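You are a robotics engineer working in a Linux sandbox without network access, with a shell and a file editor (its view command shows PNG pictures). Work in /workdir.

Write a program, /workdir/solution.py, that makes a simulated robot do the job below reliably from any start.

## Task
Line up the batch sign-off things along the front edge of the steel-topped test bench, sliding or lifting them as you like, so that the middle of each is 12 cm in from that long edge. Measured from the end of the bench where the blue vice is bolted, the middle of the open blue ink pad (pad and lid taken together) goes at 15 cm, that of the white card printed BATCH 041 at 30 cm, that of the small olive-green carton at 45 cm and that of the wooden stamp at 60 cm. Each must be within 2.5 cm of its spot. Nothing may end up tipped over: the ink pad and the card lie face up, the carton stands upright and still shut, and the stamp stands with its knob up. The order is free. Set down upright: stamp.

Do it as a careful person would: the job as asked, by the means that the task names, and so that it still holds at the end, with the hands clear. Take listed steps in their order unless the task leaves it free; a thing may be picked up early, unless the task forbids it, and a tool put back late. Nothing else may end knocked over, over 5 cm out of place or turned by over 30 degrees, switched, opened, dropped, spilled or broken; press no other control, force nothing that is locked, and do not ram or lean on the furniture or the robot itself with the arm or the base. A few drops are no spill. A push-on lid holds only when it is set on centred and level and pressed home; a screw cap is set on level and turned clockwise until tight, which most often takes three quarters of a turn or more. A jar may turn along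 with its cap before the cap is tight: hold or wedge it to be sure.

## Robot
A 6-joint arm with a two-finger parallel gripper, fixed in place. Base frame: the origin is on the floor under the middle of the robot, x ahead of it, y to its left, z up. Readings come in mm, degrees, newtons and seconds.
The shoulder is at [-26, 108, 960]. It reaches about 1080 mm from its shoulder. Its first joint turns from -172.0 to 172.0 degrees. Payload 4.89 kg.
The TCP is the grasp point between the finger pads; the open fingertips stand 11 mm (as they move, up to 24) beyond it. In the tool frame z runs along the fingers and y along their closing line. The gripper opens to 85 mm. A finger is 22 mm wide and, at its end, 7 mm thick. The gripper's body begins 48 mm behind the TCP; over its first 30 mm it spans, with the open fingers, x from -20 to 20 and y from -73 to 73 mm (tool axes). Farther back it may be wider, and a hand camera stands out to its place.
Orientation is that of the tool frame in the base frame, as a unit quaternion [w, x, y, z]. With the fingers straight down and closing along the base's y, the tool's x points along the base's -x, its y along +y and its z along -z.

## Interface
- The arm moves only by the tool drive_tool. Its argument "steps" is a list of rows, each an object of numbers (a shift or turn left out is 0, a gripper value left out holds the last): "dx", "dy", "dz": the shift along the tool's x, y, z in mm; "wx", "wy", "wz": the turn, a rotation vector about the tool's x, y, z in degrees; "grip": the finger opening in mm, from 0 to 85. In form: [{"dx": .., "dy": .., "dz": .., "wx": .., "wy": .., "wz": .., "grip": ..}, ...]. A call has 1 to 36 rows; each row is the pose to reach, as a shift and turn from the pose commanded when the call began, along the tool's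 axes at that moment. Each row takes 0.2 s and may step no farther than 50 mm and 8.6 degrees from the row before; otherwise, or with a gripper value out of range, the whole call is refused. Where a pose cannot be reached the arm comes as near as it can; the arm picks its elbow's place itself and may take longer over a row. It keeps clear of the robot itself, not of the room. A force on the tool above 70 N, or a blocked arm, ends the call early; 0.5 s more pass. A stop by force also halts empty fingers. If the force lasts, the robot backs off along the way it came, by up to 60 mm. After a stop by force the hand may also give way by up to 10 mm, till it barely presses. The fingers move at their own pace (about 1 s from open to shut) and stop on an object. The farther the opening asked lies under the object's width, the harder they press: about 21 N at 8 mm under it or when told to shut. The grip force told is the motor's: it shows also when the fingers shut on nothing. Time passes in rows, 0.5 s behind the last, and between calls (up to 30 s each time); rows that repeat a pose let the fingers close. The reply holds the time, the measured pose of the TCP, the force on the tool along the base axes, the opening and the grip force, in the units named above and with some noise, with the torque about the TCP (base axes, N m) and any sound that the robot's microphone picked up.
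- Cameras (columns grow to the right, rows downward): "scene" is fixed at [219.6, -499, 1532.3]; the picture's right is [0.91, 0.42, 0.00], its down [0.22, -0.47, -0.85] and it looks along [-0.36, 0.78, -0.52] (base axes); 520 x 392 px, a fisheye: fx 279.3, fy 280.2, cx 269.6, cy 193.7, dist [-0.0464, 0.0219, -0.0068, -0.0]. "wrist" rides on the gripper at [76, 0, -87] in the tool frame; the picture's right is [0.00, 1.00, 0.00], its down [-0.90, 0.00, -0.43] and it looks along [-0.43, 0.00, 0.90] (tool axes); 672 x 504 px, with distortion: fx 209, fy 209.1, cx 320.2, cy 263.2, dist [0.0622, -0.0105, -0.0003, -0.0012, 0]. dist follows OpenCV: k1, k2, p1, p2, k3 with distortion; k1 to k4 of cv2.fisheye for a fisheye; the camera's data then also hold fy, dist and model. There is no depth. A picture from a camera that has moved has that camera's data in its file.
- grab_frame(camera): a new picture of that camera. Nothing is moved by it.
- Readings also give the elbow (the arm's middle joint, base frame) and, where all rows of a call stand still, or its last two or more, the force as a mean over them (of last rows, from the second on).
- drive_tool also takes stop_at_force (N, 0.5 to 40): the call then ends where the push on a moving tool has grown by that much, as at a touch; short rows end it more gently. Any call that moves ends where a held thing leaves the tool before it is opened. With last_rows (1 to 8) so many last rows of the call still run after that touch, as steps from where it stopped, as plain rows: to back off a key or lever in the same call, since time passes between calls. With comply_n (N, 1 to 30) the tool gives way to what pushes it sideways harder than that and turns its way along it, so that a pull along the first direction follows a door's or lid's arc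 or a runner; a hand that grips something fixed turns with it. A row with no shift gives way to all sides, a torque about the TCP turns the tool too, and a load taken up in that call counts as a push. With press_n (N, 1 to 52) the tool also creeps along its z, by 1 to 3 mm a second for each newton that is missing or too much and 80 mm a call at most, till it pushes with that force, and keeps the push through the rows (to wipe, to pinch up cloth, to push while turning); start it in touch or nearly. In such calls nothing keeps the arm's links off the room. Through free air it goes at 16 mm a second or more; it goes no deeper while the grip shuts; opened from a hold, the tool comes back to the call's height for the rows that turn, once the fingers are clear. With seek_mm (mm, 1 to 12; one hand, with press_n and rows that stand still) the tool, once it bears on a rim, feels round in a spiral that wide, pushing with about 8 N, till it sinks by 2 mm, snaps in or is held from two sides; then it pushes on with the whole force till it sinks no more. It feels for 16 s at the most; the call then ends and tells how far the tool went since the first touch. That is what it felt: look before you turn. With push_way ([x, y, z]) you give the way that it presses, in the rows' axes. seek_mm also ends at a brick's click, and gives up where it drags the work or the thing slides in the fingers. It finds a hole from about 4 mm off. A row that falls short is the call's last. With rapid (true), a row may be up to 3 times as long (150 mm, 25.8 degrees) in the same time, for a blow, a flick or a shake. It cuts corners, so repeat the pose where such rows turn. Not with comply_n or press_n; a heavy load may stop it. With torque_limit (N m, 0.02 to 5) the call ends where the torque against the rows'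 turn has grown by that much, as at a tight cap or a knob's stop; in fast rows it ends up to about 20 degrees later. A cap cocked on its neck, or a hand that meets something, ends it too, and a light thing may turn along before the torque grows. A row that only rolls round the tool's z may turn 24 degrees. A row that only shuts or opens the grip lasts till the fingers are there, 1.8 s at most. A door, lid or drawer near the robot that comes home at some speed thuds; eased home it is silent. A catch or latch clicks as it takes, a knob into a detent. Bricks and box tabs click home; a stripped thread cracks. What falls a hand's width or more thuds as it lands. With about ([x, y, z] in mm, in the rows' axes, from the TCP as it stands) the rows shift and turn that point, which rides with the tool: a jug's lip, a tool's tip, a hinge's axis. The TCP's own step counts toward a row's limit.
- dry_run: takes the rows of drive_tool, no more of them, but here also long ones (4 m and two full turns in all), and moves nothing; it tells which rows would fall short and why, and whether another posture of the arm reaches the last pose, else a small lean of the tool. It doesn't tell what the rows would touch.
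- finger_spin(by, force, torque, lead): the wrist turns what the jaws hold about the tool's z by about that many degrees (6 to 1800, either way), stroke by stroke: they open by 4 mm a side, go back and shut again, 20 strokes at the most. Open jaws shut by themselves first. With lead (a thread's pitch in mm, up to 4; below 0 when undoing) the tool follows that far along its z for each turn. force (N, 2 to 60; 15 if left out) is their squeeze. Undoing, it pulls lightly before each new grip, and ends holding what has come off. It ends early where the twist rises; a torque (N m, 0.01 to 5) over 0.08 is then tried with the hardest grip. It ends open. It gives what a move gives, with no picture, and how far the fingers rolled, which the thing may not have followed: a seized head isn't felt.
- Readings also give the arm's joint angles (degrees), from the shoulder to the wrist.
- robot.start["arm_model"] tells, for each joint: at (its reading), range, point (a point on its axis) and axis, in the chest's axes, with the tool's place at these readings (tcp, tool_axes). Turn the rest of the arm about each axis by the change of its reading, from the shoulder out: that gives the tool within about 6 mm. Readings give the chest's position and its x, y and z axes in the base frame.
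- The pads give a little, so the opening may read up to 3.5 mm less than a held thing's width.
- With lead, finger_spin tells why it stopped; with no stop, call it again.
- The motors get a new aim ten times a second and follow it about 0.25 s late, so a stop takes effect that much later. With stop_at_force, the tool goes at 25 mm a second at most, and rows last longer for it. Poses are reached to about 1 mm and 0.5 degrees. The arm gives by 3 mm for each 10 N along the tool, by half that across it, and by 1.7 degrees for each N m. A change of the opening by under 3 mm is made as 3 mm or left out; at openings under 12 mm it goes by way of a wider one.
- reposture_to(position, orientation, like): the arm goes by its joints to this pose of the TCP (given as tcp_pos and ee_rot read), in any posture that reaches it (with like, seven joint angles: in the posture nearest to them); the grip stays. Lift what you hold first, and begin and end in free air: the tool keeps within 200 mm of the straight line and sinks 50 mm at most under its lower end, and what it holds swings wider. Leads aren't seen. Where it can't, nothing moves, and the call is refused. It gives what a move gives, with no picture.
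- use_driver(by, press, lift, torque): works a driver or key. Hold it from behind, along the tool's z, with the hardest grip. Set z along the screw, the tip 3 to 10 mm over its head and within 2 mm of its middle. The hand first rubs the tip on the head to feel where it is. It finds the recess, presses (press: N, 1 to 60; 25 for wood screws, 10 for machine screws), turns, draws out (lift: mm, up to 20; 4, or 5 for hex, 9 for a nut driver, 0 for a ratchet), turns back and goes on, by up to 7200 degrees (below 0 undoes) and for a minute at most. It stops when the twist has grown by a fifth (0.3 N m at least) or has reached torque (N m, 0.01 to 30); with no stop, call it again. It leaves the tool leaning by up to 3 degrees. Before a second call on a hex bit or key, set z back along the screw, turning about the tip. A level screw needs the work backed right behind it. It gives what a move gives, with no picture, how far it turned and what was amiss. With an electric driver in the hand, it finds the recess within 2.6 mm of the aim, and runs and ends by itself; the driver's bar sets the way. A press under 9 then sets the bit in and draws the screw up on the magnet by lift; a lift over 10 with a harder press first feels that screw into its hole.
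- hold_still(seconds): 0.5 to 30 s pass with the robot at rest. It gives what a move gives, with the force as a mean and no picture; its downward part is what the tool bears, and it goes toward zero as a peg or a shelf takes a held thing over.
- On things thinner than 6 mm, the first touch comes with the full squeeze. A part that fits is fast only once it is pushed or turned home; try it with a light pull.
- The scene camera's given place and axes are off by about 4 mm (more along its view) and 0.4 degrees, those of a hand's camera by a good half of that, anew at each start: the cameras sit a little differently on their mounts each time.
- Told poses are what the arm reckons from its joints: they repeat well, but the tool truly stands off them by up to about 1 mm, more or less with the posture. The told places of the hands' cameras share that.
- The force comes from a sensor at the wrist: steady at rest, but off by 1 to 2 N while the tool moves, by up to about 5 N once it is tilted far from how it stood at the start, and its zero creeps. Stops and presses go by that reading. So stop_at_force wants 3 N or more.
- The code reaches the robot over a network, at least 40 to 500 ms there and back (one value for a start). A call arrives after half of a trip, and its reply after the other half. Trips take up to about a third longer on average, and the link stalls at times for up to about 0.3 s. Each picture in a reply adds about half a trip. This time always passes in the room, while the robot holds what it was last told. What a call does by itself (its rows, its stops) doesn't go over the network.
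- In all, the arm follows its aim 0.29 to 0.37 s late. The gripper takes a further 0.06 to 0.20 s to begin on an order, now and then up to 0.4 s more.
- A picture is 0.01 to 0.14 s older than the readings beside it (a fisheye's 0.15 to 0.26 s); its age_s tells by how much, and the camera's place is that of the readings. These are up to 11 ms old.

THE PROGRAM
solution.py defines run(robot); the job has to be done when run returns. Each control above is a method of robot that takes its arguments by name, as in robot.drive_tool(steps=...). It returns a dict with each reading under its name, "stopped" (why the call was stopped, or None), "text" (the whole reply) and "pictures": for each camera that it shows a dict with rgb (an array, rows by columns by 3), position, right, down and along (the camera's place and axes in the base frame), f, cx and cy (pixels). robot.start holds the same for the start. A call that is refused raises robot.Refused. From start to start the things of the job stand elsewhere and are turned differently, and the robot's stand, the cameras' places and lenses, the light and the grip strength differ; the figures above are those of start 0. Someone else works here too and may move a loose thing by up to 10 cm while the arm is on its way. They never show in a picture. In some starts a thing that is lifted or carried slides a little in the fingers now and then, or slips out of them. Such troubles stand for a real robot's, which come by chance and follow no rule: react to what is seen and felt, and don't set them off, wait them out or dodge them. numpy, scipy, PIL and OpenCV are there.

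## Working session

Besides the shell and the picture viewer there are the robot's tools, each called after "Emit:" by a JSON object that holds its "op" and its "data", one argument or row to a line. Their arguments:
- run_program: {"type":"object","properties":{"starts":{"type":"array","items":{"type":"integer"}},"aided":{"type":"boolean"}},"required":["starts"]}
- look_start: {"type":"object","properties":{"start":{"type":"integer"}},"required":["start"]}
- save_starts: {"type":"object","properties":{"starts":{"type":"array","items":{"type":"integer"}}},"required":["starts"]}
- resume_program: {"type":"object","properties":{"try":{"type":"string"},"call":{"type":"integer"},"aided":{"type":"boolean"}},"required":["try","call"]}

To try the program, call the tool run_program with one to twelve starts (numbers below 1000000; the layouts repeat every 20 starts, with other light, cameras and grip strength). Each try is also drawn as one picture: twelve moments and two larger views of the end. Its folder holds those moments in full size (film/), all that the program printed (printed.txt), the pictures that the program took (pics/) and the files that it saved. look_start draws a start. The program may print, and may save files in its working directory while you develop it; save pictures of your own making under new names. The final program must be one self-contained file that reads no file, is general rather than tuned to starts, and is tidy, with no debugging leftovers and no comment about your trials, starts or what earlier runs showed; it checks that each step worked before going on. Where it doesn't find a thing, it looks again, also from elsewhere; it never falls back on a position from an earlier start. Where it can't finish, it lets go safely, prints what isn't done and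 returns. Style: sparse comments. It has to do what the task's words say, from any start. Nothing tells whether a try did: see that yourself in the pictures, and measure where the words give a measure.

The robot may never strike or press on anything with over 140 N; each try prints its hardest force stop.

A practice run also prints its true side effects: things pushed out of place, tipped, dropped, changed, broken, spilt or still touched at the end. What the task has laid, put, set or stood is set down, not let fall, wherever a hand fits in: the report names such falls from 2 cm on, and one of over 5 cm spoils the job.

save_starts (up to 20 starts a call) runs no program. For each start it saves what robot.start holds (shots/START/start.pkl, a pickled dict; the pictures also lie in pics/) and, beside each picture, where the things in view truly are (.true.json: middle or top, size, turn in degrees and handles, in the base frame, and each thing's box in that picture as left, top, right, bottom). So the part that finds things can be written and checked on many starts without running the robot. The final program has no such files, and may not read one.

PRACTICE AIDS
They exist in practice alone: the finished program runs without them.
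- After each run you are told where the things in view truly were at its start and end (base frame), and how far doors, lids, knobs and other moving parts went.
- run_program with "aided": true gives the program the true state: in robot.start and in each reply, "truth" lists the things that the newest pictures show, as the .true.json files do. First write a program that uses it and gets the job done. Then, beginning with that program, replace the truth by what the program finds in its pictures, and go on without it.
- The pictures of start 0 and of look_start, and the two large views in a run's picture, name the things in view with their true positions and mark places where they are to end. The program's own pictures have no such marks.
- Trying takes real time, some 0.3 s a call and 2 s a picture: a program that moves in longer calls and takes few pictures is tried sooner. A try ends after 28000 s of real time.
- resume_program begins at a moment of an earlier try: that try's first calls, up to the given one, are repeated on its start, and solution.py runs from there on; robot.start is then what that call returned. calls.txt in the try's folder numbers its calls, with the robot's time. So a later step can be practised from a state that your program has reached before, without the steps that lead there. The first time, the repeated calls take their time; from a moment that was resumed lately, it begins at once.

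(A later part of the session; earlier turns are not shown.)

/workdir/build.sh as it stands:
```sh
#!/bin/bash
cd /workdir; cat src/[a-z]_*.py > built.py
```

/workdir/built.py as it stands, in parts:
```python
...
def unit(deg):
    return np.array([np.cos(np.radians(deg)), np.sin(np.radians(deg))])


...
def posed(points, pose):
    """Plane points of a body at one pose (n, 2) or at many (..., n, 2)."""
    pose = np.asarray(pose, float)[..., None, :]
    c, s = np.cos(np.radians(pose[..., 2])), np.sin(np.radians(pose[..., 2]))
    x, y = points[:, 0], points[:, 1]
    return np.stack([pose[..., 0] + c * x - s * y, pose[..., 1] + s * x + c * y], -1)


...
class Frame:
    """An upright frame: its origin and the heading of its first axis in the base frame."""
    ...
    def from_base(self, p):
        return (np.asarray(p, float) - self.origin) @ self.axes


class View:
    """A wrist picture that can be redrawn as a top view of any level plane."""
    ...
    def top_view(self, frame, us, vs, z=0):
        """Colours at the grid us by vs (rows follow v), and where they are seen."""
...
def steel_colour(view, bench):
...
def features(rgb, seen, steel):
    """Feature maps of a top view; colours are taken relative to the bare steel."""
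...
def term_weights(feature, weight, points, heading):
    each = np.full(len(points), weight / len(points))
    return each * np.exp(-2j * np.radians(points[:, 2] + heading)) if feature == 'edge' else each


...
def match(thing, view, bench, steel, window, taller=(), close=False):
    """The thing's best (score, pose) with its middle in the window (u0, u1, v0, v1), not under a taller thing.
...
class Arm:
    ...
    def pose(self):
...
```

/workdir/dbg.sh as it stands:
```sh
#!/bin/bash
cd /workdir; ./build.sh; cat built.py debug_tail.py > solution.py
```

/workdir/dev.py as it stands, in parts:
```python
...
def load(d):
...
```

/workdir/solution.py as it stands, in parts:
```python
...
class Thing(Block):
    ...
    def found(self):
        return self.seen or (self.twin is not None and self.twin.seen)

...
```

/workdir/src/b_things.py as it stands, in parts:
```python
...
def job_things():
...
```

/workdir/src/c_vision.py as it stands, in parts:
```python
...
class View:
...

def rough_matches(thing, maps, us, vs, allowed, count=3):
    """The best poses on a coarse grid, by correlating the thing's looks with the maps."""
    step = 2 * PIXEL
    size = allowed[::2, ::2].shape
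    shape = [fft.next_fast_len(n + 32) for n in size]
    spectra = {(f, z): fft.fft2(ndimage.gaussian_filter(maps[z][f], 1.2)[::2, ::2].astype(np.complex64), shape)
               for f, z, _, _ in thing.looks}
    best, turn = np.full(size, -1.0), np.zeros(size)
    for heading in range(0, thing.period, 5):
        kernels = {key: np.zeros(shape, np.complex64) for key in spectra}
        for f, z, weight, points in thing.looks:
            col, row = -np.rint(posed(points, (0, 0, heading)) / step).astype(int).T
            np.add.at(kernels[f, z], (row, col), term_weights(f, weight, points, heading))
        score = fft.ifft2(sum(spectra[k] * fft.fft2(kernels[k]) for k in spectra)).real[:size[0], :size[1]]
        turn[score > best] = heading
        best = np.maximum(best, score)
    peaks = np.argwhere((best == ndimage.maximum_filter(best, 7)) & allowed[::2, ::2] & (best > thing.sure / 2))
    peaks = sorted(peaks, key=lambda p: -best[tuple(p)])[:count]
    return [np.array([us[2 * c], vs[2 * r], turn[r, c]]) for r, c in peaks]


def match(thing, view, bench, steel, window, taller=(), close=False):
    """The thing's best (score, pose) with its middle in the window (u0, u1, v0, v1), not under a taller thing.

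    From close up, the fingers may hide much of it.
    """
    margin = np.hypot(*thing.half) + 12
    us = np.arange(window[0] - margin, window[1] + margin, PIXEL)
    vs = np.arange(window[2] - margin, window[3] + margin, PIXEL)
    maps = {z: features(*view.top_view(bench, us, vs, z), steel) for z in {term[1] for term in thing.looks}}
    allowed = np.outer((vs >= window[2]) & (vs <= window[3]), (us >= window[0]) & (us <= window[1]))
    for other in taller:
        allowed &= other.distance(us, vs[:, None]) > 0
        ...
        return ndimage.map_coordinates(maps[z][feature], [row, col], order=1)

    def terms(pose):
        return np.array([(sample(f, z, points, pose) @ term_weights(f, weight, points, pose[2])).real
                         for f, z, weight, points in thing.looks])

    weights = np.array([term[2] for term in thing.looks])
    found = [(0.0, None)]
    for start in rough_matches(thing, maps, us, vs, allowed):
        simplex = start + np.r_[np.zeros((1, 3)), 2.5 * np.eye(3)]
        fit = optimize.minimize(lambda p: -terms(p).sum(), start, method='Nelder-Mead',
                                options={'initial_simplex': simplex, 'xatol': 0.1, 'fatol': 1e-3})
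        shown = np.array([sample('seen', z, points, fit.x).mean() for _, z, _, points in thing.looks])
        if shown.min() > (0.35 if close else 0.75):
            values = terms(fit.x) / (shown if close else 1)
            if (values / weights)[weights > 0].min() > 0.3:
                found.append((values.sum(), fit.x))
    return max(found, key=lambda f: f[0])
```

```bash
cd /workdir; python3 - <<'E'
import json,numpy as np,cv2
j=json.load(open('runs/021_start106/pics/195_wrist.json'))
K=np.array([[j['f'],0,j['cx']],[0,j['fy'],j['cy']],[0,0,1]])
x,y=cv2.undistortPoints(np.array([[[321.,180.5]]]),K,np.array(j['dist'],float))[0,0]
d=x*np.array(j['right'])+y*np.array(j['down'])+np.array(j['along']); p=np.array(j['position'])
q=p+d*(844-p[2])/d[2]; print(q, np.hypot(*(q[:2]-(226+509,651-339))))
E
ls runs/021_start106/pics/*wrist.png | tr '\n' ' ' | sed 's#runs/021_start106/pics/##g'
```

```text
[735.16057198 309.67595755 844.        ] 2.329582941337501
000_wrist.png 002_wrist.png 005_wrist.png 007_wrist.png 010_wrist.png 013_wrist.png 025_wrist.png 027_wrist.png 030_wrist.png 033_wrist.png 035_wrist.png 040_wrist.png 057_wrist.png 060_wrist.png 062_wrist.png 065_wrist.png 068_wrist.png 083_wrist.png 086_wrist.png 088_wrist.png 091_wrist.png 093_wrist.png 098_wrist.png 105_wrist.png 107_wrist.png 109_wrist.png 112_wrist.png 114_wrist.png 119_wrist.png 125_wrist.png 127_wrist.png 129_wrist.png 132_wrist.png 134_wrist.png 138_wrist.png 151_wrist.png 153_wrist.png 156_wrist.png 158_wrist.png 160_wrist.png 173_wrist.png 176_wrist.png 179_wrist.png 181_wrist.png 195_wrist.png 197_wrist.png 
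```

```bash
cd /workdir; python3 - <<'E'
import cv2,numpy as np
ims=[cv2.imread(f'runs/021_start106/pics/{n:03d}_wrist.png') for n in (93,98,114,119,134,138)]
im=np.vstack([np.hstack(ims[i:i+2]) for i in (0,2,4)])
cv2.imwrite('/tmp/m.png',cv2.resize(im,None,fx=0.8,fy=0.8))
E
```

```text
(no output)
```

View /tmp/m.png

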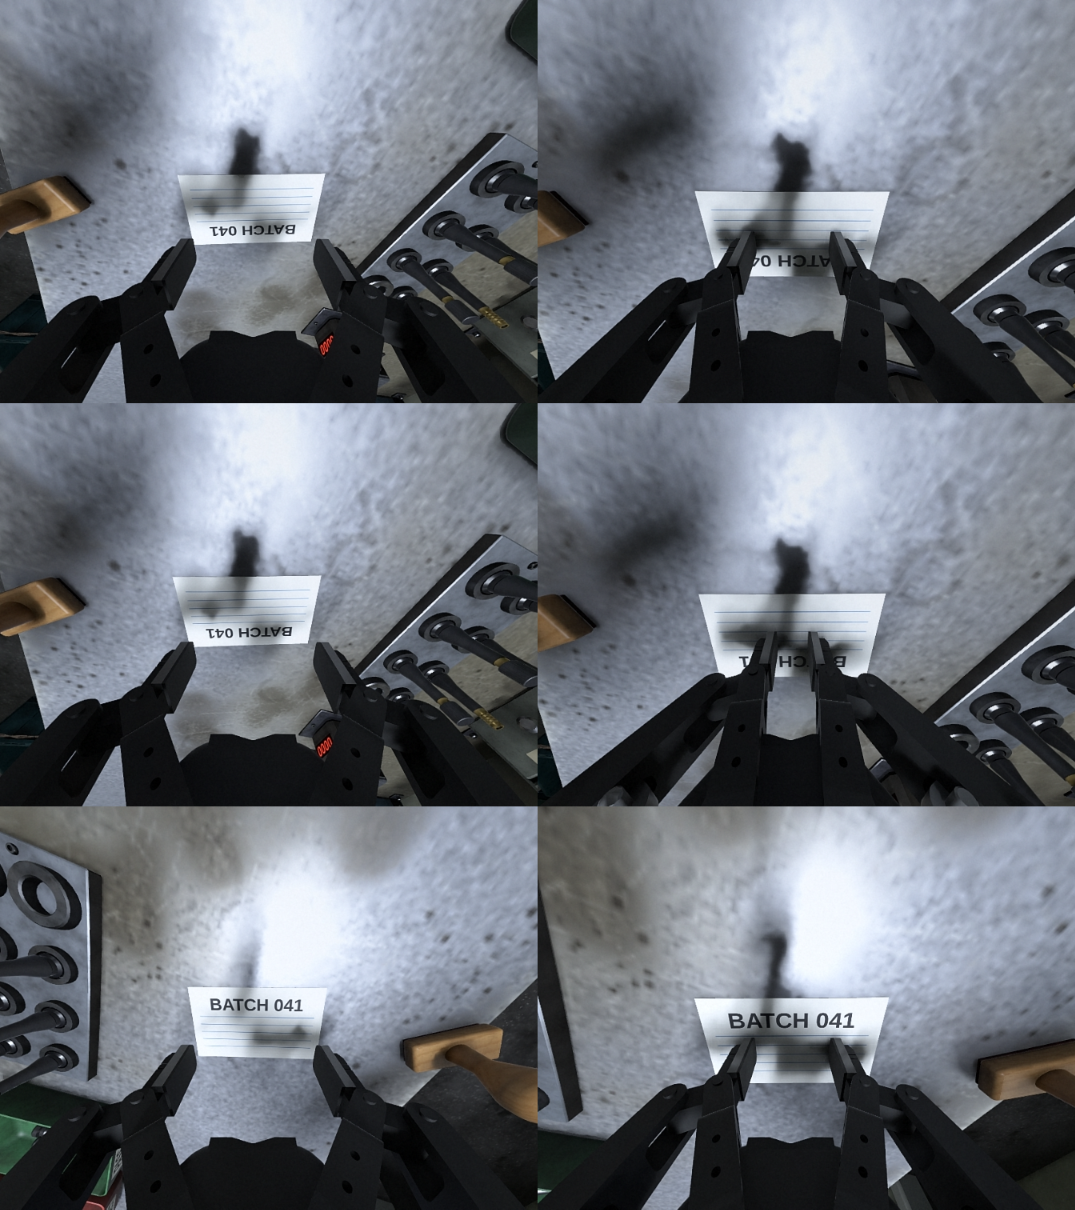

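```bash
cd /workdir; ls *.py; ls runs/*/pics.pkl | wc -l; ls runs | cut -c1-3 | sort | uniq -c | tr '\n' ' '; cat t_close*.py 2>/dev/null | head -60; nproc
```

```text
built.py
cart_tail.py
debug_tail.py
dev.py
endcheck.py
exp_tail.py
mont.py
solution.py
summ.py
t_bias.py
t_cal.py
t_card.py
t_f2.py
t_fall.py
t_last.py
t_lie.py
t_low.py
t_match.py
t_plan.py
t_plan2.py
t_rel.py
t_zoom.py
test_manip.py
tip2_tail.py
tip_tail.py
tmp.py
66
      1 002       1 003       1 004      12 005       1 006      10 007       3 008       2 009       3 010       1 011      10 012       8 013       3 014       2 015       8 016       5 017       4 018       3 019       3 020      10 021 2
```

```bash
cd /workdir; cat t_last.py; cat dev.py | head -40
```

```text
from t_bias import *
import collections
tiles=[]
for d in sorted(sum((glob.glob(g) for g in sys.argv[1].split(',')),[])):
    n=int(d.split('start')[-1])
    calls={int(l.split()[0]) for l in open(d+'/states.txt') if 'chan' in l or 'force on the tool' in l}
    row=collections.defaultdict(list)
    for call,poses,seen,cam,png,o,h,side,rise,tint in pickle.load(open(d+'/pics.pkl','rb')):
        if tint is None: continue
        fr=Frame(o,h); tf=Frame(np.r_[C[n%20],820.],-45)
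        v=View(cam|{'rgb':cv2.imdecode(png,1)},cam['opening']); v.position+=(0,0,rise)-side*v.axes[0]
        eye=fr.from_base(v.position)
        if not (eye[2]<122 or (cam['opening']<80 and eye[2]<160)): continue
        c=steel_colour(v,fr); steel=tint*(160 if c is None else c[1])
        tcp=fr.from_base(v.position+v.axes.T@np.array([0,31,111.]))
        T=job_things(); t=min(T[:4],key=lambda t:np.hypot(*(poses[t.name][:2]-tcp[:2])))
        p=poses[t.name]
        if p[3]>45: t=T[4]
        p=np.r_[fr.from_base(tf.to_base([*p[:2],0]))[:2],p[2]]
        s,q=match(t,v,fr,steel,np.repeat(p[:2],2)+(-20,20,-20,20),close=True)
        wrong=[]
        for a in range(0,360,60):
            w=p[:2]+55*unit(a); s2,q2=match(t,v,fr,steel,np.repeat(w,2)+(-20,20,-20,20),close=True)
            if q2 is not None and np.hypot(*(q2[:2]-w))<12 and abs(wrap(q2[2]-p[2],t.period))<12: wrong.append(s2)
        row[t.name[:3]+'F'*t.fallen].append('%.2f'%s+('' if q is None else '/%.0f'%np.hypot(*(q[:2]-p[:2])))+(' W%.2f'%max(wrong) if wrong else ''))
        if t.name in('batch card','ink pad'):
            us=np.arange(-100,100,1)+p[0]; vs=np.arange(100,-100,-1)+p[1]
            rgb,sn=v.top_view(fr,us,vs,t.looks[0][1]); im=np.uint8(rgb*(.5+.5*sn[...,None]))
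            cv2.putText(im,'%s %d %.2f'%(d[-7:],call,s),(2,14),0,.45,(255,0,0)); tiles.append(im)
    print(d[-7:],dict(row))
tiles=tiles[:30]
while len(tiles)%6: tiles.append(tiles[0]*0)
cv2.imwrite('view/card.png',np.vstack([np.hstack(tiles[i:i+6]) for i in range(0,len(tiles),6)])[...,::-1])
import pickle, glob, numpy as np, cv2
S=2**-.5
B=np.array([[S,S,0],[-S,S,0],[0,0,1]])  # columns u,v,z in base
NAMES={'pad':('ink pad',180),'card':('batch card',90),'carton':('small carton',90),'stamp':('rubber stamp',0)}
def load(d):
    c,log=pickle.load(open(d+'/log.pkl','rb'))
    o=np.r_[c,820.]
    out=[]
    for tag,pic,T,p,q in log:
        if tag=='extra': continue
        tr={k:np.r_[((np.array(T[n]['centre'])-o)@B)[:2],(T[n]['yaw']+a+45)%360] for k,(n,a) in NAMES.items() if n in T}
        out.append((tag,pic,tr))
    return o,out
def project(pic,P):
    A=np.array([pic['right'],pic['down'],pic['along']])
    q=(P-pic['position'])@A.T
    x,y=q[...,0]/q[...,2],q[...,1]/q[...,2]
    k1,k2,p1,p2,k3=pic['dist']; r=x*x+y*y; g=1+k1*r+k2*r*r+k3*r**3
    return np.stack([pic['cx']+pic['f']*(x*g+2*p1*x*y+p2*(r+2*x*x)),pic['cy']+pic['fy']*(y*g+p1*(r+2*y*y)+2*p2*x*y)],-1).astype(np.float32)
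def patch(pic,o,pose,z,hx,hy,res):
    X,Y=np.meshgrid(np.arange(-hx,hx+.01,res),np.arange(-hy,hy+.01,res)); a=np.radians(pose[2])
    P=np.stack([pose[0]+X*np.cos(a)-Y*np.sin(a),pose[1]+X*np.sin(a)+Y*np.cos(a),X*0+z],-1)@B.T+o
    m=project(pic,P)
    return cv2.remap(pic['rgb'],m,None,cv2.INTER_LINEAR)
```

```bash
cd /workdir; cp -r src src_v2; cp solution.py solution_v2.py; head -5 t_bias.py; (python3 t_last.py 'runs/014_*,runs/015_*,runs/013_*' > /tmp/old.txt 2>&1); cat /tmp/old.txt | cut -c1-260
python3 - <<'E'
s=open('src/c_vision.py').read()
old=s[s.index("        if shown.min() > (0.35 if close else 0.75):"):s.index("    return max(found, key=lambda f: f[0])")]
new='''        values = terms(fit.x)
        if close:
            values = np.where(shown > 0.35, values / shown.clip(0.35), weights.clip(0) / 3)
        if (shown[0] > 0.35 if close else shown.min() > 0.75) and (values / weights)[weights > 0].min() > 0.3:
            found.append((values.sum(), fit.x))
'''
s=s.replace(old,new).replace("From close up, the fingers may hide much of it.","From close up, the fingers may hide much of it; a hidden feature then counts a third.")
open('src/c_vision.py','w').write(s)
E
./build.sh; python3 t_last.py 'runs/014_*,runs/015_*,runs/013_*' > /tmp/new.txt 2>&1; diff /tmp/old.txt /tmp/new.txt | cut -c1-260
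```

```text
import pickle, glob, sys, re
from multiprocessing import Pool
from built import *
C={0:(191,615),1:(191,615),4:(191,615),8:(191,615),19:(191,615),2:(191,686),14:(191,686),3:(262,686),13:(262,686),16:(262,686),5:(262,615),6:(226,651),7:(226,651),9:(226,651),10:(226,651),11:(297,651),12:(226,580),17:(226,580),15:(156,650),18:(226,721)}
TN={'ink pad':'ink pad','batch card':'batch card','carton':'small carton','stamp':'rubber stamp'}
Traceback (most recent call last):
  File "/workdir/t_last.py", line 11, in <module>
    v=View(cam|{'rgb':cv2.imdecode(png,1)},cam['opening']); v.position+=(0,0,rise)-side*v.axes[0]
                                           ~~~^^^^^^^^^^^
KeyError: 'opening'
```

```bash
cd /workdir; cp built.py /tmp/built_new.py; cp solution_v2.py built.py; (python3 t_last.py 'runs/014_*,runs/015_*,runs/016_*,runs/017_*' > /tmp/old.txt 2>&1); cut -c1-300 /tmp/old.txt; ./build.sh; python3 t_last.py 'runs/014_*,runs/015_*,runs/016_*,runs/017_*' > /tmp/new.txt 2>&1; diff /tmp/old.txt /tmp/new.txt | cut -c1-300
```

```text
Traceback (most recent call last):
  File "/workdir/t_last.py", line 11, in <module>
    v=View(cam|{'rgb':cv2.imdecode(png,1)},cam['opening']); v.position+=(0,0,rise)-side*v.axes[0]
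                                           ~~~^^^^^^^^^^^
KeyError: 'opening'
```

```bash
cd /workdir; cp solution_v2.py built.py; (python3 t_last.py 'runs/015_*,runs/016_*,runs/017_*' > /tmp/old.txt 2>&1); cut -c1-300 /tmp/old.txt; ./build.sh; python3 t_last.py 'runs/015_*,runs/016_*,runs/017_*' > /tmp/new.txt 2>&1; diff /tmp/old.txt /tmp/new.txt | cut -c1-300
```

```text
Traceback (most recent call last):
  File "/workdir/t_last.py", line 11, in <module>
    v=View(cam|{'rgb':cv2.imdecode(png,1)},cam['opening']); v.position+=(0,0,rise)-side*v.axes[0]
                                           ~~~^^^^^^^^^^^
KeyError: 'opening'
```

```bash
cd /workdir; cp solution_v2.py built.py; (python3 t_last.py 'runs/016_*,runs/017_*' > /tmp/old.txt 2>&1); cut -c1-300 /tmp/old.txt; ./build.sh; python3 t_last.py 'runs/016_*,runs/017_*' > /tmp/new.txt 2>&1; diff /tmp/old.txt /tmp/new.txt | cut -c1-300
```

```text
start11 {'bat': ['0.69/1', '0.64/1'], 'car': ['0.63/13', '0.63/13'], 'ink': ['0.83/1'], 'staF': ['0.75/1', '0.86/4'], 'sta': ['0.73/0']}
start12 {'bat': ['0.83/1', '0.72/2'], 'ink': ['0.93/1'], 'car': ['0.56/15'], 'staF': ['0.76/3', '0.67/3', '0.84/1'], 'sta': ['0.75/2']}
start15 {'ink': ['0.91/1'], 'bat': ['0.81/2'], 'car': ['0.00'], 'staF': ['0.80/3', '0.89/4'], 'sta': ['0.75/1']}
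start18 {'ink': ['0.88/2'], 'bat': ['0.71/2'], 'car': ['0.58/3', '0.54/11'], 'staF': ['0.79/2', '0.84/5'], 'sta': ['0.72/2', '0.66/1']}
start24 {'bat': ['0.64/2', '0.58/9'], 'ink': ['0.84/2'], 'car': ['0.66/1'], 'staF': ['0.78/4', '0.84/3'], 'sta': ['0.73/1']}
start26 {'bat': ['0.76/1', '0.76/2'], 'ink': ['0.89/2', '0.89/3'], 'car': ['0.65/16'], 'staF': ['0.79/5', '0.86/1'], 'sta': ['0.71/2']}
_start3 {'ink': ['0.88/1'], 'bat': ['0.77/1'], 'car': ['0.59/13'], 'staF': ['0.80/4', '0.86/1'], 'sta': ['0.72/0']}
_start9 {'bat': ['0.71/2', '0.62/1'], 'ink': ['0.92/0'], 'car': ['0.00'], 'staF': ['0.76/3', '0.83/1'], 'sta': ['0.73/2']}
start22 {'ink': ['0.94/2'], 'bat': ['0.86/1', '0.89/1']}
start31 {'bat': ['0.86/2', '0.86/1'], 'ink': ['0.91/1']}
start33 {'ink': ['0.93/1'], 'bat': ['0.84/1']}
start35 {'ink': ['0.93/0'], 'bat': ['0.88/3']}
start38 {'ink': ['0.76/1'], 'bat': ['0.69/2']}
```

```bash
cd /workdir; cat > t_106.py <<'E'
import sys,json,importlib
M=importlib.import_module(sys.argv[1]); from numpy import *; import numpy as np, cv2
fr=M.Frame(np.array([226,647,820.]),-45)
def load(n,op):
    j=json.load(open(f'runs/021_start106/pics/{n:03d}_wrist.json')); j['rgb']=cv2.imread(f'runs/021_start106/pics/{n:03d}_wrist.png')[...,::-1]
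    return M.View(j,op)
c=M.steel_colour(load(13,85),fr); tint=c/c[1]
card=M.job_things()[1]
for a,n,op in ((93,98,56),(114,119,24),(134,138,56)):
    v=load(a,85); c=M.steel_colour(v,fr); e=fr.from_base(v.position)
    s,p=M.match(card,v,fr,tint*c[1],np.repeat(e[:2],2)+(-100,100,-100,100))
    v=load(n,op); c=M.steel_colour(v,fr)
    s2,q=M.match(card,v,fr,tint*c[1],np.repeat(p[:2],2)+(-20,20,-20,20),close=True)
    wrong=[]
    for r in (30,45,60,80,100):
      for a in range(0,360,45):
        w=p[:2]+r*M.unit(a); s3,q3=M.match(card,v,fr,tint*c[1],np.repeat(w,2)+(-20,20,-20,20),close=True)
        if q3 is not None and np.hypot(*(q3[:2]-w))<15 and np.hypot(*(q3[:2]-p[:2]))>8: wrong.append(round(s3,2))
    print(n,round(s,2),p.round(),round(s2,2),q if q is None else q.round(),wrong)
E
python3 t_106.py solution_v2; python3 t_106.py built
```

```text
98 0.75 [819. 188.  21.] 0.0 None []
119 0.75 [819. 188.  21.] 0.0 None []
138 0.7 [816. 190.  21.] 0.86 [816. 190.  21.] []
98 0.75 [819. 188.  21.] 0.0 None []
119 0.75 [819. 188.  21.] 0.0 None []
138 0.7 [816. 190.  21.] 0.86 [816. 190.  21.] []
```

```bash
cd /workdir; cat >> t_106.py <<'E'
for n,op in ((98,56),(119,24)):
    v=load(n,op); c=M.steel_colour(v,fr); steel=tint*c[1]
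    us=np.arange(700,940,1.5); vs=np.arange(70,310,1.5)
    m=M.features(*v.top_view(fr,us,vs,2),steel); pose=np.array([819,188,21.])
    def sample(f,pts):
        col,row=((M.posed(pts,pose)-(us[0],vs[0]))/1.5).T
        return M.ndimage.map_coordinates(m[f],[row,col],order=1)
    print(n,[(f,round(float(sample('seen',pts).mean()),2),round(float((sample(f,pts)@M.term_weights(f,w,pts,pose[2])).real/w),2)) for f,z,w,pts in card.looks])
E
python3 t_106.py built | tail -2
```

```text
98 [('edge', np.float64(0.63), np.float64(0.51)), ('print', np.float64(0.55), np.float64(0.25)), ('print', np.float64(0.71), np.float64(0.09)), ('tinted', np.float64(0.63), np.float64(-0.0)), ('rim', np.float64(0.63), np.float64(0.1))]
119 [('edge', np.float64(0.63), np.float64(0.5)), ('print', np.float64(0.15), np.float64(0.07)), ('print', np.float64(0.63), np.float64(0.08)), ('tinted', np.float64(0.48), np.float64(-0.0)), ('rim', np.float64(0.63), np.float64(0.11))]
```

```bash
cd /workdir; python3 - <<'E'
s=open('src/c_vision.py').read()
s=s.replace("def rough_matches(thing, maps, us, vs, allowed, count=3):","def rough_matches(thing, maps, us, vs, allowed, floor, count=3):")
s=s.replace("(best > thing.sure / 2))","(best > floor))")
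s=s.replace("rough_matches(thing, maps, us, vs, allowed):","rough_matches(thing, maps, us, vs, allowed, thing.sure / (5 if close else 2)):")
open('src/c_vision.py','w').write(s)
E
./build.sh; python3 t_106.py built | head -3; python3 t_last.py 'runs/016_*,runs/017_*' > /tmp/new.txt 2>&1; diff /tmp/old.txt /tmp/new.txt | cut -c1-300
```

```text
98 0.75 [819. 188.  21.] 0.61 [820. 189.  21.] []
119 0.75 [819. 188.  21.] 0.32 [802. 182. 200.] [np.float64(0.32), np.float64(0.35), np.float64(0.45), np.float64(0.45)]
138 0.7 [816. 190.  21.] 0.86 [816. 190.  21.] []
4c4
< start18 {'ink': ['0.88/2'], 'bat': ['0.71/2'], 'car': ['0.58/3', '0.54/11'], 'staF': ['0.79/2', '0.84/5'], 'sta': ['0.72/2', '0.66/1']}
---
> start18 {'ink': ['0.88/2'], 'bat': ['0.71/2'], 'car': ['0.58/3', '0.57/25 W0.47'], 'staF': ['0.79/2', '0.84/5'], 'sta': ['0.72/2', '0.66/1']}
13c13
< start38 {'ink': ['0.76/1'], 'bat': ['0.69/2']}
---
> start38 {'ink': ['0.76/1 W0.48'], 'bat': ['0.69/2']}
```

```bash
cd /workdir; cp src_v2/c_vision.py src/c_vision.py; python3 - <<'E'
s=open('src/c_vision.py').read()
s=s.replace("def rough_matches(thing, maps, us, vs, allowed, count=3):","def rough_matches(thing, maps, us, vs, allowed, floor, count=3):")
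s=s.replace("(best > thing.sure / 2))","(best > floor))")
s=s.replace("rough_matches(thing, maps, us, vs, allowed):","rough_matches(thing, maps, us, vs, allowed, thing.sure / (3 if close else 2)):")
open('src/c_vision.py','w').write(s)
E
./build.sh; python3 t_106.py built | head -3; python3 t_last.py 'runs/016_*,runs/017_*' > /tmp/new.txt 2>&1; diff /tmp/old.txt /tmp/new.txt | cut -c1-300
```

```text
98 0.75 [819. 188.  21.] 0.61 [820. 189.  21.] []
119 0.75 [819. 188.  21.] 0.32 [802. 182. 200.] [np.float64(0.32), np.float64(0.35)]
138 0.7 [816. 190.  21.] 0.86 [816. 190.  21.] []
4c4
< start18 {'ink': ['0.88/2'], 'bat': ['0.71/2'], 'car': ['0.58/3', '0.54/11'], 'staF': ['0.79/2', '0.84/5'], 'sta': ['0.72/2', '0.66/1']}
---
> start18 {'ink': ['0.88/2'], 'bat': ['0.71/2'], 'car': ['0.58/3', '0.54/11 W0.47'], 'staF': ['0.79/2', '0.84/5'], 'sta': ['0.72/2', '0.66/1']}
```

```bash
cd /workdir; ./dbg.sh; tail -3 solution.py
```

```text
        fin = {n: tpose(n) for n in names}
        log('FINAL', ' | '.join('%s %.0f tilt %.0f' % (t.name, np.hypot(*(fin[t.name][:2] - t.spot)), fin[t.name][3]) for t in S['job'].things if fin[t.name] is not None), 'pics', len(pics), 'cpu %.0f' % _time.process_time())
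        _pickle.dump(pics, open('pics.pkl', 'wb'))
```

Emit:
{"op": "run_program", "data": {
  "starts": [110,111,112,113,114,115,116,117,118,119],
  "aided": true
}}

```text
start 110: the program ran to its end; ended at 261 s after 115 calls; force stops 0; side effects: none; picture: runs/022_start110/film.png
truly, at the start (base frame, mm): ink pad middle [848.0, 275.0, 828.0], turned -110.0 degrees; front of the test bench top [919.0, 142.0, 820.0], turned -135.0 degrees; batch card middle [609.0, 535.0, 821.0], turned -115.0 degrees; small carton middle [707.0, 410.0, 861.0], turned -105.0 degrees; rubber stamp middle [814.0, 130.0, 859.0], turned -95.0 degrees
truly, at the end (base frame, mm): ink pad middle [416.0, 625.0, 828.0], turned -135.0 degrees; front of the test bench top [919.0, 142.0, 820.0], turned -135.0 degrees; batch card middle [523.0, 526.0, 821.0], turned -135.0 degrees; small carton middle [628.0, 418.0, 861.0], turned -134.0 degrees; rubber stamp middle [738.0, 308.0, 859.0], turned -48.0 degrees; small carton flap middle [629.0, 418.0, 904.0], turned to 0.7 degrees (shut 0.0, open 100.0); dust cap middle [987.0, 396.0, 889.0], turned -135.0 degrees; pass tray middle [901.0, 477.0, 840.0], turned -135.0 degrees; passed valve middle [898.0, 483.0, 831.0], turned -47.0 degrees; passed valve middle [880.0, 504.0, 831.0], turned -53.0 degrees; passed valve middle [921.0, 467.0, 831.0], turned -46.0 degrees; capped sample valve middle [987.0, 396.0, 862.0], turned -135.0 degrees; reject tray middle [810.0, 569.0, 840.0], turned -135.0 degrees; rejected valve middle [799.0, 566.0, 831.0], turned -37.0 degrees; sample valve middle [1018.0, 427.0, 862.0], turned -135.0 degrees; rejected valve middle [787.0, 592.0, 831.0], turned -40.0 degrees
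truly, parts that move: small carton flap turns from 0 (shut) to 100 (open) degrees: -0 at the start, -0 to 0.7 on the way, 0.7 at the end; vice crank turns from 0 (shut) to 2520 (open) degrees: 0 at the start, 0 to 0 on the way, 0 at the end; bench scale tare button slides from 0 (shut) to 2 (open) mm: -0 at the start, -0 to -0 on the way, -0 at the end; vice jaw slides from 0 (shut) to 28 (open) mm: 0 at the start, 0 to 0 on the way, 0 at the end; tally button slides from 0 (shut) to 4 (open) mm: -0 at the start, -0 to -0 on the way, -0 at the end; tally zero button slides from 0 (shut) to 4 (open) mm: -0 at the start, -0 to -0 on the way, -0 at the end
The ink pad is in place, 2 mm from its spot.
The batch card is in place, 6 mm from its spot.
The carton is in place, 3 mm from its spot.
The stamp is in place, 2 mm from its spot.

start 111: the program ran to its end; ended at 347 s after 139 calls; force stops 0; side effects: none; picture: runs/022_start111/film.png
truly, at the start (base frame, mm): ink pad middle [855.0, 235.0, 828.0], turned -110.0 degrees; front of the test bench top [990.0, 142.0, 820.0], turned -135.0 degrees; batch card middle [630.0, 455.0, 821.0], turned -115.0 degrees; small carton middle [719.0, 350.0, 861.0], turned -105.0 degrees; rubber stamp middle [906.0, 79.0, 859.0], turned -95.0 degrees
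truly, at the end (base frame, mm): ink pad middle [491.0, 624.0, 828.0], turned -135.0 degrees; batch card middle [594.0, 525.0, 821.0], turned -135.0 degrees; small carton middle [702.0, 420.0, 861.0], turned -135.0 degrees; vice crank middle [590.0, 789.0, 914.0], turned to 0.0 degrees (shut 0.0, open 2520.0); vice jaw middle [679.0, 877.0, 874.0], slid to 0.0 (shut 0.0, open 28.0); small carton flap middle [703.0, 420.0, 904.0], turned to -0.0 degrees (shut 0.0, open 100.0); bench scale middle [817.0, 767.0, 829.0], turned -45.0 degrees; rejected valve middle [870.0, 566.0, 831.0], turned -37.0 degrees; reject tray middle [880.0, 569.0, 840.0], turned -135.0 degrees
truly, parts that move: small carton flap turns from 0 (shut) to 100 (open) degrees: -0 at the start, -0 to 0.8 on the way, -0 at the end; vice crank turns from 0 (shut) to 2520 (open) degrees: 0 at the start, 0 to 0 on the way, 0 at the end; bench scale tare button slides from 0 (shut) to 2 (open) mm: -0 at the start, -0 to -0 on the way, -0 at the end; vice jaw slides from 0 (shut) to 28 (open) mm: 0 at the start, 0 to 0 on the way, 0 at the end; tally button slides from 0 (shut) to 4 (open) mm: -0 at the start, -0 to -0 on the way, -0 at the end; top bench drawer slides from 0 (shut) to 380 (open) mm: 0 at the start, 0 to 0 on the way, 0 at the end; tally zero button slides from 0 (shut) to 4 (open) mm: -0 at the start, -0 to -0 on the way, -0 at the end
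The ink pad is in place, 3 mm from its spot.
The batch card is in place, 6 mm from its spot.
The carton is in place, 7 mm from its spot.
The stamp is in place, 2 mm from its spot.

start 112: the program ran to its end; ended at 288 s after 119 calls; force stops 0; side effects: none; picture: runs/022_start112/film.png
truly, at the start (base frame, mm): ink pad middle [792.0, 227.0, 828.0], turned -110.0 degrees; front of the test bench top [919.0, 71.0, 820.0], turned -135.0 degrees; batch card middle [582.0, 387.0, 821.0], turned -115.0 degrees; small carton middle [707.0, 340.0, 861.0], turned -105.0 degrees; rubber stamp middle [884.0, 16.0, 859.0], turned -95.0 degrees; vice crank middle [520.0, 718.0, 914.0], turned to 0.0 degrees (shut 0.0, open 2520.0); vice jaw middle [608.0, 807.0, 874.0], slid to 0.0 (shut 0.0, open 28.0); small carton flap middle [707.0, 340.0, 904.0], turned to -0.0 degrees (shut 0.0, open 100.0); bench scale tare button middle [724.0, 597.0, 839.0], slid to -0.0 (shut 0.0, open 2.0)
truly, at the end (base frame, mm): ink pad middle [417.0, 553.0, 828.0], turned -136.0 degrees; batch card middle [528.0, 448.0, 821.0], turned -133.0 degrees; small carton middle [629.0, 338.0, 861.0], turned -135.0 degrees; vice crank middle [520.0, 718.0, 914.0], turned to 0.0 degrees (shut 0.0, open 2520.0); vice jaw middle [608.0, 807.0, 874.0], slid to 0.0 (shut 0.0, open 28.0); bench scale tare button middle [724.0, 597.0, 839.0], slid to -0.0 (shut 0.0, open 2.0); small carton flap middle [630.0, 339.0, 904.0], turned to 0.6 degrees (shut 0.0, open 100.0); bench scale middle [746.0, 697.0, 829.0], turned -45.0 degrees; rejected valve middle [787.0, 521.0, 831.0], turned -40.0 degrees; rejected valve middle [799.0, 495.0, 831.0], turned -37.0 degrees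; reject tray middle [810.0, 499.0, 840.0], turned -135.0 degrees
truly, parts that move: vice crank turns from 0 (shut) to 2520 (open) degrees: 0 at the start, 0 to 0 on the way, 0 at the end; vice jaw slides from 0 (shut) to 28 (open) mm: 0 at the start, 0 to 0 on the way, 0 at the end; small carton flap turns from 0 (shut) to 100 (open) degrees: -0 at the start, -0 to 0.6 on the way, 0.6 at the end; bench scale tare button slides from 0 (shut) to 2 (open) mm: -0 at the start, -0 to -0 on the way, -0 at the end; tally button slides from 0 (shut) to 4 (open) mm: -0 at the start, -0 to -0 on the way, -0 at the end; tally zero button slides from 0 (shut) to 4 (open) mm: -0 at the start, -0 to -0 on the way, -0 at the end; gauge lifting knob slides from 0 (shut) to 40 (open) mm: -0 at the start, -0 to -0 on the way, -0 at the end
The ink pad is in place, 1 mm from its spot.
The batch card is in place, 3 mm from its spot.
The carton is in place, 3 mm from its spot.
The stamp is in place, 3 mm from its spot.

start 113: the program ran to its end; ended at 254 s after 122 calls; force stops 0; side effects: none; picture: runs/022_start113/film.png
truly, at the start (base frame, mm): ink pad middle [827.0, 333.0, 828.0], turned -110.0 degrees; front of the test bench top [955.0, 177.0, 820.0], turned -135.0 degrees; batch card middle [650.0, 597.0, 821.0], turned -115.0 degrees; small carton middle [758.0, 502.0, 861.0], turned -105.0 degrees; rubber stamp middle [862.0, 176.0, 859.0], turned -95.0 degrees; small carton flap middle [758.0, 503.0, 904.0], turned to -0.0 degrees (shut 0.0, open 100.0)
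truly, at the end (base frame, mm): ink pad middle [452.0, 660.0, 828.0], turned -135.0 degrees; front of the test bench top [955.0, 177.0, 820.0], turned -135.0 degrees; batch card middle [559.0, 560.0, 821.0], turned -135.0 degrees; small carton middle [663.0, 453.0, 861.0], turned -135.0 degrees; rubber stamp middle [774.0, 342.0, 859.0], turned -47.0 degrees; small carton flap middle [664.0, 454.0, 904.0], turned to 0.5 degrees (shut 0.0, open 100.0); dust cap middle [1022.0, 432.0, 889.0], turned -135.0 degrees; pass tray middle [937.0, 513.0, 840.0], turned -135.0 degrees; passed valve middle [934.0, 519.0, 831.0], turned -47.0 degrees; passed valve middle [956.0, 503.0, 831.0], turned -46.0 degrees; passed valve middle [915.0, 540.0, 831.0], turned -53.0 degrees; capped sample valve middle [1022.0, 432.0, 862.0], turned -135.0 degrees; reject tray middle [845.0, 605.0, 840.0], turned -135.0 degrees; capped sample valve middle [1056.0, 398.0, 862.0], turned -135.0 degrees; rejected valve middle [835.0, 601.0, 831.0], turned -37.0 degrees; sample valve middle [1053.0, 463.0, 862.0], turned -135.0 degrees
truly, parts that move: small carton flap turns from 0 (shut) to 100 (open) degrees: -0 at the start, -0 to 0.5 on the way, 0.5 at the end; vice crank turns from 0 (shut) to 2520 (open) degrees: 0 at the start, 0 to 0 on the way, 0 at the end; bench scale tare button slides from 0 (shut) to 2 (open) mm: -0 at the start, -0 to -0 on the way, -0 at the end; vice jaw slides from 0 (shut) to 28 (open) mm: 0 at the start, 0 to 0 on the way, 0 at the end; tally button slides from 0 (shut) to 4 (open) mm: -0 at the start, -0 to -0 on the way, -0 at the end; top bench drawer slides from 0 (shut) to 380 (open) mm: 0 at the start, 0 to 0 on the way, 0 at the end; tally zero button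 slides from 0 (shut) to 4 (open) mm: -0 at the start, -0 to -0 on the way, -0 at the end
The ink pad is in place, 2 mm from its spot.
The batch card is in place, 5 mm from its spot.
The carton is in place, 3 mm from its spot.
The stamp is in place, 2 mm from its spot.

start 114: the program ran to its end; ended at 206 s after 99 calls; force stops 0; side effects: none; picture: runs/022_start114/film.png
truly, at the start (base frame, mm): ink pad middle [756.0, 332.0, 828.0], turned -110.0 degrees; front of the test bench top [884.0, 177.0, 820.0], turned -135.0 degrees; batch card middle [590.0, 610.0, 821.0], turned -115.0 degrees; small carton middle [672.0, 445.0, 861.0], turned -105.0 degrees; rubber stamp middle [823.0, 209.0, 859.0], turned -95.0 degrees; small carton flap middle [672.0, 446.0, 904.0], turned to -0.0 degrees (shut 0.0, open 100.0)
truly, at the end (base frame, mm): ink pad middle [384.0, 658.0, 828.0], turned -135.0 degrees; front of the test bench top [884.0, 177.0, 820.0], turned -135.0 degrees; batch card middle [489.0, 557.0, 821.0], turned -135.0 degrees; small carton middle [593.0, 450.0, 861.0], turned -135.0 degrees; rubber stamp middle [701.0, 343.0, 859.0], turned -46.0 degrees; vice crank middle [484.0, 824.0, 914.0], turned to 0.0 degrees (shut 0.0, open 2520.0); vice jaw middle [573.0, 913.0, 874.0], slid to 0.0 (shut 0.0, open 28.0); small carton flap middle [593.0, 450.0, 904.0], turned to 0.7 degrees (shut 0.0, open 100.0); bench scale middle [711.0, 803.0, 829.0], turned -45.0 degrees; rejected valve middle [764.0, 601.0, 831.0], turned -37.0 degrees; reject tray middle [774.0, 605.0, 840.0], turned -135.0 degrees; top bench drawer middle [557.0, 640.0, 615.0], slid to 0.0 (shut 0.0, open 380.0)
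truly, parts that move: small carton flap turns from 0 (shut) to 100 (open) degrees: -0 at the start, -0 to 0.9 on the way, 0.7 at the end; bench scale tare button slides from 0 (shut) to 2 (open) mm: -0 at the start, -0 to -0 on the way, -0 at the end; vice crank turns from 0 (shut) to 2520 (open) degrees: 0 at the start, 0 to 0 on the way, 0 at the end; vice jaw slides from 0 (shut) to 28 (open) mm: 0 at the start, 0 to 0 on the way, 0 at the end; tally button slides from 0 (shut) to 4 (open) mm: -0 at the start, -0 to -0 on the way, -0 at the end; tally zero button slides from 0 (shut) to 4 (open) mm: -0 at the start, -0 to -0 on the way, -0 at the end; gauge lifting knob slides from 0 (shut) to 40 (open) mm: -0 at the start, -0 to -0 on the way, -0 at the end; top bench drawer slides from 0 (shut) to 380 (open) mm: 0 at the start, 0 to 0 on the way, 0 at the end
The ink pad is in place, 3 mm from its spot.
The batch card is in place, 5 mm from its spot.
The carton is in place, 2 mm from its spot.
The stamp is in place, 1 mm from its spot.

start 115: the program ran to its end; ended at 214 s after 101 calls; force stops 0; side effects: none; picture: runs/022_start115/film.png
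truly, at the start (base frame, mm): ink pad middle [721.0, 297.0, 828.0], turned -110.0 degrees; front of the test bench top [849.0, 142.0, 820.0], turned -135.0 degrees; batch card middle [566.0, 588.0, 821.0], turned -115.0 degrees; small carton middle [636.0, 483.0, 861.0], turned -105.0 degrees; rubber stamp middle [805.0, 155.0, 859.0], turned -95.0 degrees; vice crank middle [449.0, 789.0, 914.0], turned to 0.0 degrees (shut 0.0, open 2520.0)
truly, at the end (base frame, mm): ink pad middle [345.0, 626.0, 828.0], turned -135.0 degrees; batch card middle [452.0, 522.0, 821.0], turned -135.0 degrees; small carton middle [556.0, 416.0, 861.0], turned -135.0 degrees; vice crank middle [449.0, 789.0, 914.0], turned to 0.0 degrees (shut 0.0, open 2520.0); vice jaw middle [538.0, 877.0, 874.0], slid to 0.0 (shut 0.0, open 28.0); small carton flap middle [556.0, 416.0, 904.0], turned to 0.4 degrees (shut 0.0, open 100.0); bench scale middle [675.0, 767.0, 829.0], turned -45.0 degrees; rejected valve middle [729.0, 566.0, 831.0], turned -37.0 degrees; reject tray middle [739.0, 569.0, 840.0], turned -135.0 degrees
truly, parts that move: vice crank turns from 0 (shut) to 2520 (open) degrees: 0 at the start, 0 to 0 on the way, 0 at the end; small carton flap turns from 0 (shut) to 100 (open) degrees: -0 at the start, -0 to 0.4 on the way, 0.4 at the end; bench scale tare button slides from 0 (shut) to 2 (open) mm: -0 at the start, -0 to -0 on the way, -0 at the end; vice jaw slides from 0 (shut) to 28 (open) mm: 0 at the start, 0 to 0 on the way, 0 at the end; tally button slides from 0 (shut) to 4 (open) mm: -0 at the start, -0 to -0 on the way, -0 at the end; tally zero button slides from 0 (shut) to 4 (open) mm: -0 at the start, -0 to -0 on the way, -0 at the end
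The ink pad is in place, 1 mm from its spot.
The batch card is in place, 5 mm from its spot.
The carton is in place, 4 mm from its spot.
The stamp is in place, 1 mm from its spot.

start 116: the program ran to its end; ended at 291 s after 118 calls; force stops 0; side effects: none; picture: runs/022_start116/film.png
truly, at the start (base frame, mm): ink pad middle [827.0, 333.0, 828.0], turned -110.0 degrees; front of the test bench top [955.0, 177.0, 820.0], turned -135.0 degrees; batch card middle [623.0, 576.0, 821.0], turned -115.0 degrees; small carton middle [742.0, 446.0, 861.0], turned -105.0 degrees; rubber stamp middle [905.0, 143.0, 859.0], turned -95.0 degrees
truly, at the end (base frame, mm): ink pad middle [455.0, 660.0, 828.0], turned -135.0 degrees; front of the test bench top [955.0, 177.0, 820.0], turned -135.0 degrees; batch card middle [558.0, 559.0, 821.0], turned -135.0 degrees; small carton middle [664.0, 451.0, 861.0], turned -135.0 degrees; rubber stamp middle [773.0, 344.0, 859.0], turned -44.0 degrees; vice crank middle [555.0, 824.0, 914.0], turned to 0.0 degrees (shut 0.0, open 2520.0); vice jaw middle [644.0, 913.0, 874.0], slid to 0.0 (shut 0.0, open 28.0); small carton flap middle [664.0, 451.0, 904.0], turned to 0.6 degrees (shut 0.0, open 100.0); bench scale middle [781.0, 803.0, 829.0], turned -45.0 degrees; rejected valve middle [835.0, 601.0, 831.0], turned -37.0 degrees; reject tray middle [845.0, 605.0, 840.0], turned -135.0 degrees; top bench drawer middle [628.0, 641.0, 615.0], slid to 0.0 (shut 0.0, open 380.0)
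truly, parts that move: small carton flap turns from 0 (shut) to 100 (open) degrees: -0 at the start, -0 to 0.7 on the way, 0.6 at the end; vice crank turns from 0 (shut) to 2520 (open) degrees: 0 at the start, 0 to 0 on the way, 0 at the end; bench scale tare button slides from 0 (shut) to 2 (open) mm: -0 at the start, -0 to -0 on the way, -0 at the end; vice jaw slides from 0 (shut) to 28 (open) mm: 0 at the start, 0 to 0 on the way, 0 at the end; tally button slides from 0 (shut) to 4 (open) mm: -0 at the start, -0 to -0 on the way, -0 at the end; tally zero button slides from 0 (shut) to 4 (open) mm: -0 at the start, -0 to -0 on the way, -0 at the end; top bench drawer slides from 0 (shut) to 380 (open) mm: 0 at the start, 0 to 0 on the way, 0 at the end; top left parts drawer slides from 0 (shut) to 110 (open) mm: 0 at the start, 0 to 0 on the way, 0 at the end
The ink pad is in place, 2 mm from its spot.
The batch card is in place, 6 mm from its spot.
The carton is in place, 3 mm from its spot.
The stamp is in place, 2 mm from its spot.

start 117: the program ran to its end; ended at 253 s after 117 calls; force stops 0; side effects: none; picture: runs/022_start117/film.png
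truly, at the start (base frame, mm): ink pad middle [792.0, 227.0, 828.0], turned -110.0 degrees; front of the test bench top [919.0, 71.0, 820.0], turned -135.0 degrees; batch card middle [606.0, 415.0, 821.0], turned -115.0 degrees; small carton middle [729.0, 383.0, 861.0], turned -105.0 degrees; rubber stamp middle [745.0, 91.0, 859.0], turned -95.0 degrees; small carton flap middle [729.0, 383.0, 904.0], turned to -0.0 degrees (shut 0.0, open 100.0)
truly, at the end (base frame, mm): ink pad middle [415.0, 554.0, 828.0], turned -135.0 degrees; front of the test bench top [919.0, 71.0, 820.0], turned -135.0 degrees; batch card middle [523.0, 451.0, 821.0], turned -134.0 degrees; small carton middle [627.0, 342.0, 861.0], turned -135.0 degrees; rubber stamp middle [734.0, 236.0, 859.0], turned -48.0 degrees; vice crank middle [520.0, 718.0, 914.0], turned to 0.0 degrees (shut 0.0, open 2520.0); vice jaw middle [608.0, 807.0, 874.0], slid to 0.0 (shut 0.0, open 28.0); small carton flap middle [628.0, 342.0, 904.0], turned to 0.4 degrees (shut 0.0, open 100.0); bench scale middle [746.0, 697.0, 829.0], turned -45.0 degrees; rejected valve middle [799.0, 495.0, 831.0], turned -37.0 degrees; reject tray middle [810.0, 499.0, 840.0], turned -135.0 degrees; top bench drawer middle [592.0, 534.0, 615.0], slid to 0.0 (shut 0.0, open 380.0)
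truly, parts that move: small carton flap turns from 0 (shut) to 100 (open) degrees: -0 at the start, -0 to 0.5 on the way, 0.4 at the end; vice crank turns from 0 (shut) to 2520 (open) degrees: 0 at the start, 0 to 0 on the way, 0 at the end; bench scale tare button slides from 0 (shut) to 2 (open) mm: -0 at the start, -0 to -0 on the way, -0 at the end; vice jaw slides from 0 (shut) to 28 (open) mm: 0 at the start, 0 to 0 on the way, 0 at the end; top bench drawer slides from 0 (shut) to 380 (open) mm: 0 at the start, 0 to 0 on the way, 0 at the end; middle bench drawer slides from 0 (shut) to 380 (open) mm: 0 at the start, 0 to 0 on the way, 0 at the end; top left parts drawer slides from 0 (shut) to 110 (open) mm: 0 at the start, 0 to 0 on the way, 0 at the end; tally button slides from 0 (shut) to 4 (open) mm: -0 at the start, -0 to -0 on the way, -0 at the end
The ink pad is in place, 2 mm from its spot.
The batch card is in place, 7 mm from its spot.
The carton is in place, 2 mm from its spot.
The stamp is in place, 1 mm from its spot.

start 118: the program ran to its end; ended at 248 s after 117 calls; force stops 0; side effects: none; picture: runs/022_start118/film.png
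truly, at the start (base frame, mm): ink pad middle [810.0, 378.0, 828.0], turned -110.0 degrees; front of the test bench top [919.0, 212.0, 820.0], turned -135.0 degrees; batch card middle [622.0, 665.0, 821.0], turned -115.0 degrees; small carton middle [701.0, 503.0, 861.0], turned -105.0 degrees; rubber stamp middle [844.0, 209.0, 859.0], turned -95.0 degrees; small carton flap middle [702.0, 504.0, 904.0], turned to -0.0 degrees (shut 0.0, open 100.0)
truly, at the end (base frame, mm): ink pad middle [419.0, 694.0, 828.0], turned -135.0 degrees; batch card middle [525.0, 593.0, 821.0], turned -135.0 degrees; small carton middle [629.0, 485.0, 861.0], turned -135.0 degrees; vice crank middle [520.0, 859.0, 914.0], turned to 0.0 degrees (shut 0.0, open 2520.0); vice jaw middle [609.0, 948.0, 874.0], slid to 0.0 (shut 0.0, open 28.0); bench scale tare button middle [724.0, 738.0, 839.0], slid to -0.0 (shut 0.0, open 2.0); small carton flap middle [629.0, 485.0, 904.0], turned to 0.5 degrees (shut 0.0, open 100.0); bench scale middle [746.0, 838.0, 829.0], turned -45.0 degrees; rejected valve middle [787.0, 662.0, 831.0], turned -40.0 degrees; rejected valve middle [800.0, 636.0, 831.0], turned -37.0 degrees; reject tray middle [810.0, 640.0, 840.0], turned -135.0 degrees
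truly, parts that move: small carton flap turns from 0 (shut) to 100 (open) degrees: -0 at the start, -0 to 0.5 on the way, 0.5 at the end; bench scale tare button slides from 0 (shut) to 2 (open) mm: -0 at the start, -0 to -0 on the way, -0 at the end; vice crank turns from 0 (shut) to 2520 (open) degrees: 0 at the start, 0 to 0 on the way, 0 at the end; vice jaw slides from 0 (shut) to 28 (open) mm: 0 at the start, 0 to 0 on the way, 0 at the end; tally button slides from 0 (shut) to 4 (open) mm: -0 at the start, -0 to -0 on the way, -0 at the end; tally zero button slides from 0 (shut) to 4 (open) mm: -0 at the start, -0 to -0 on the way, -0 at the end
The ink pad is in place, 2 mm from its spot.
The batch card is in place, 6 mm from its spot.
The carton is in place, 4 mm from its spot.
The stamp is in place, 1 mm from its spot.

start 119: the program ran to its end; ended at 225 s after 100 calls; force stops 0; side effects: none; picture: runs/022_start119/film.png
truly, at the start (base frame, mm): ink pad middle [795.0, 265.0, 828.0], turned -110.0 degrees; front of the test bench top [884.0, 106.0, 820.0], turned -135.0 degrees; batch card middle [554.0, 520.0, 821.0], turned -115.0 degrees; small carton middle [672.0, 375.0, 861.0], turned -105.0 degrees; rubber stamp middle [834.0, 93.0, 859.0], turned -95.0 degrees; small carton flap middle [672.0, 375.0, 904.0], turned to -0.0 degrees (shut 0.0, open 100.0)
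truly, at the end (base frame, mm): ink pad middle [380.0, 588.0, 828.0], turned -135.0 degrees; front of the test bench top [884.0, 106.0, 820.0], turned -135.0 degrees; batch card middle [488.0, 483.0, 821.0], turned -135.0 degrees; small carton middle [592.0, 376.0, 861.0], turned -135.0 degrees; rubber stamp middle [696.0, 272.0, 859.0], turned -45.0 degrees; vice crank middle [484.0, 753.0, 914.0], turned to 0.0 degrees (shut 0.0, open 2520.0); vice jaw middle [573.0, 842.0, 874.0], slid to 0.0 (shut 0.0, open 28.0); small carton flap middle [593.0, 376.0, 904.0], turned to 0.2 degrees (shut 0.0, open 100.0); bench scale middle [711.0, 732.0, 829.0], turned -45.0 degrees; rejected valve middle [764.0, 530.0, 831.0], turned -37.0 degrees; reject tray middle [774.0, 534.0, 840.0], turned -135.0 degrees; top bench drawer middle [557.0, 570.0, 615.0], slid to 0.0 (shut 0.0, open 380.0)
truly, parts that move: small carton flap turns from 0 (shut) to 100 (open) degrees: -0 at the start, -0 to 0.2 on the way, 0.2 at the end; bench scale tare button slides from 0 (shut) to 2 (open) mm: -0 at the start, -0 to -0 on the way, -0 at the end; vice jaw slides from 0 (shut) to 28 (open) mm: 0 at the start, 0 to 0 on the way, 0 at the end; vice crank turns from 0 (shut) to 2520 (open) degrees: 0 at the start, 0 to 0 on the way, 0 at the end; tally button slides from 0 (shut) to 4 (open) mm: -0 at the start, -0 to -0 on the way, -0 at the end; tally zero button slides from 0 (shut) to 4 (open) mm: -0 at the start, -0 to -0 on the way, -0 at the end; gauge lifting knob slides from 0 (shut) to 40 (open) mm: -0 at the start, -0 to -0 on the way, -0 at the end; top bench drawer slides from 0 (shut) to 380 (open) mm: 0 at the start, 0 to 0 on the way, 0 at the end
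The ink pad is in place, 2 mm from its spot.
The batch card is in place, 4 mm from its spot.
The carton is in place, 3 mm from its spot.
The stamp is in place, 4 mm from its spot.
```

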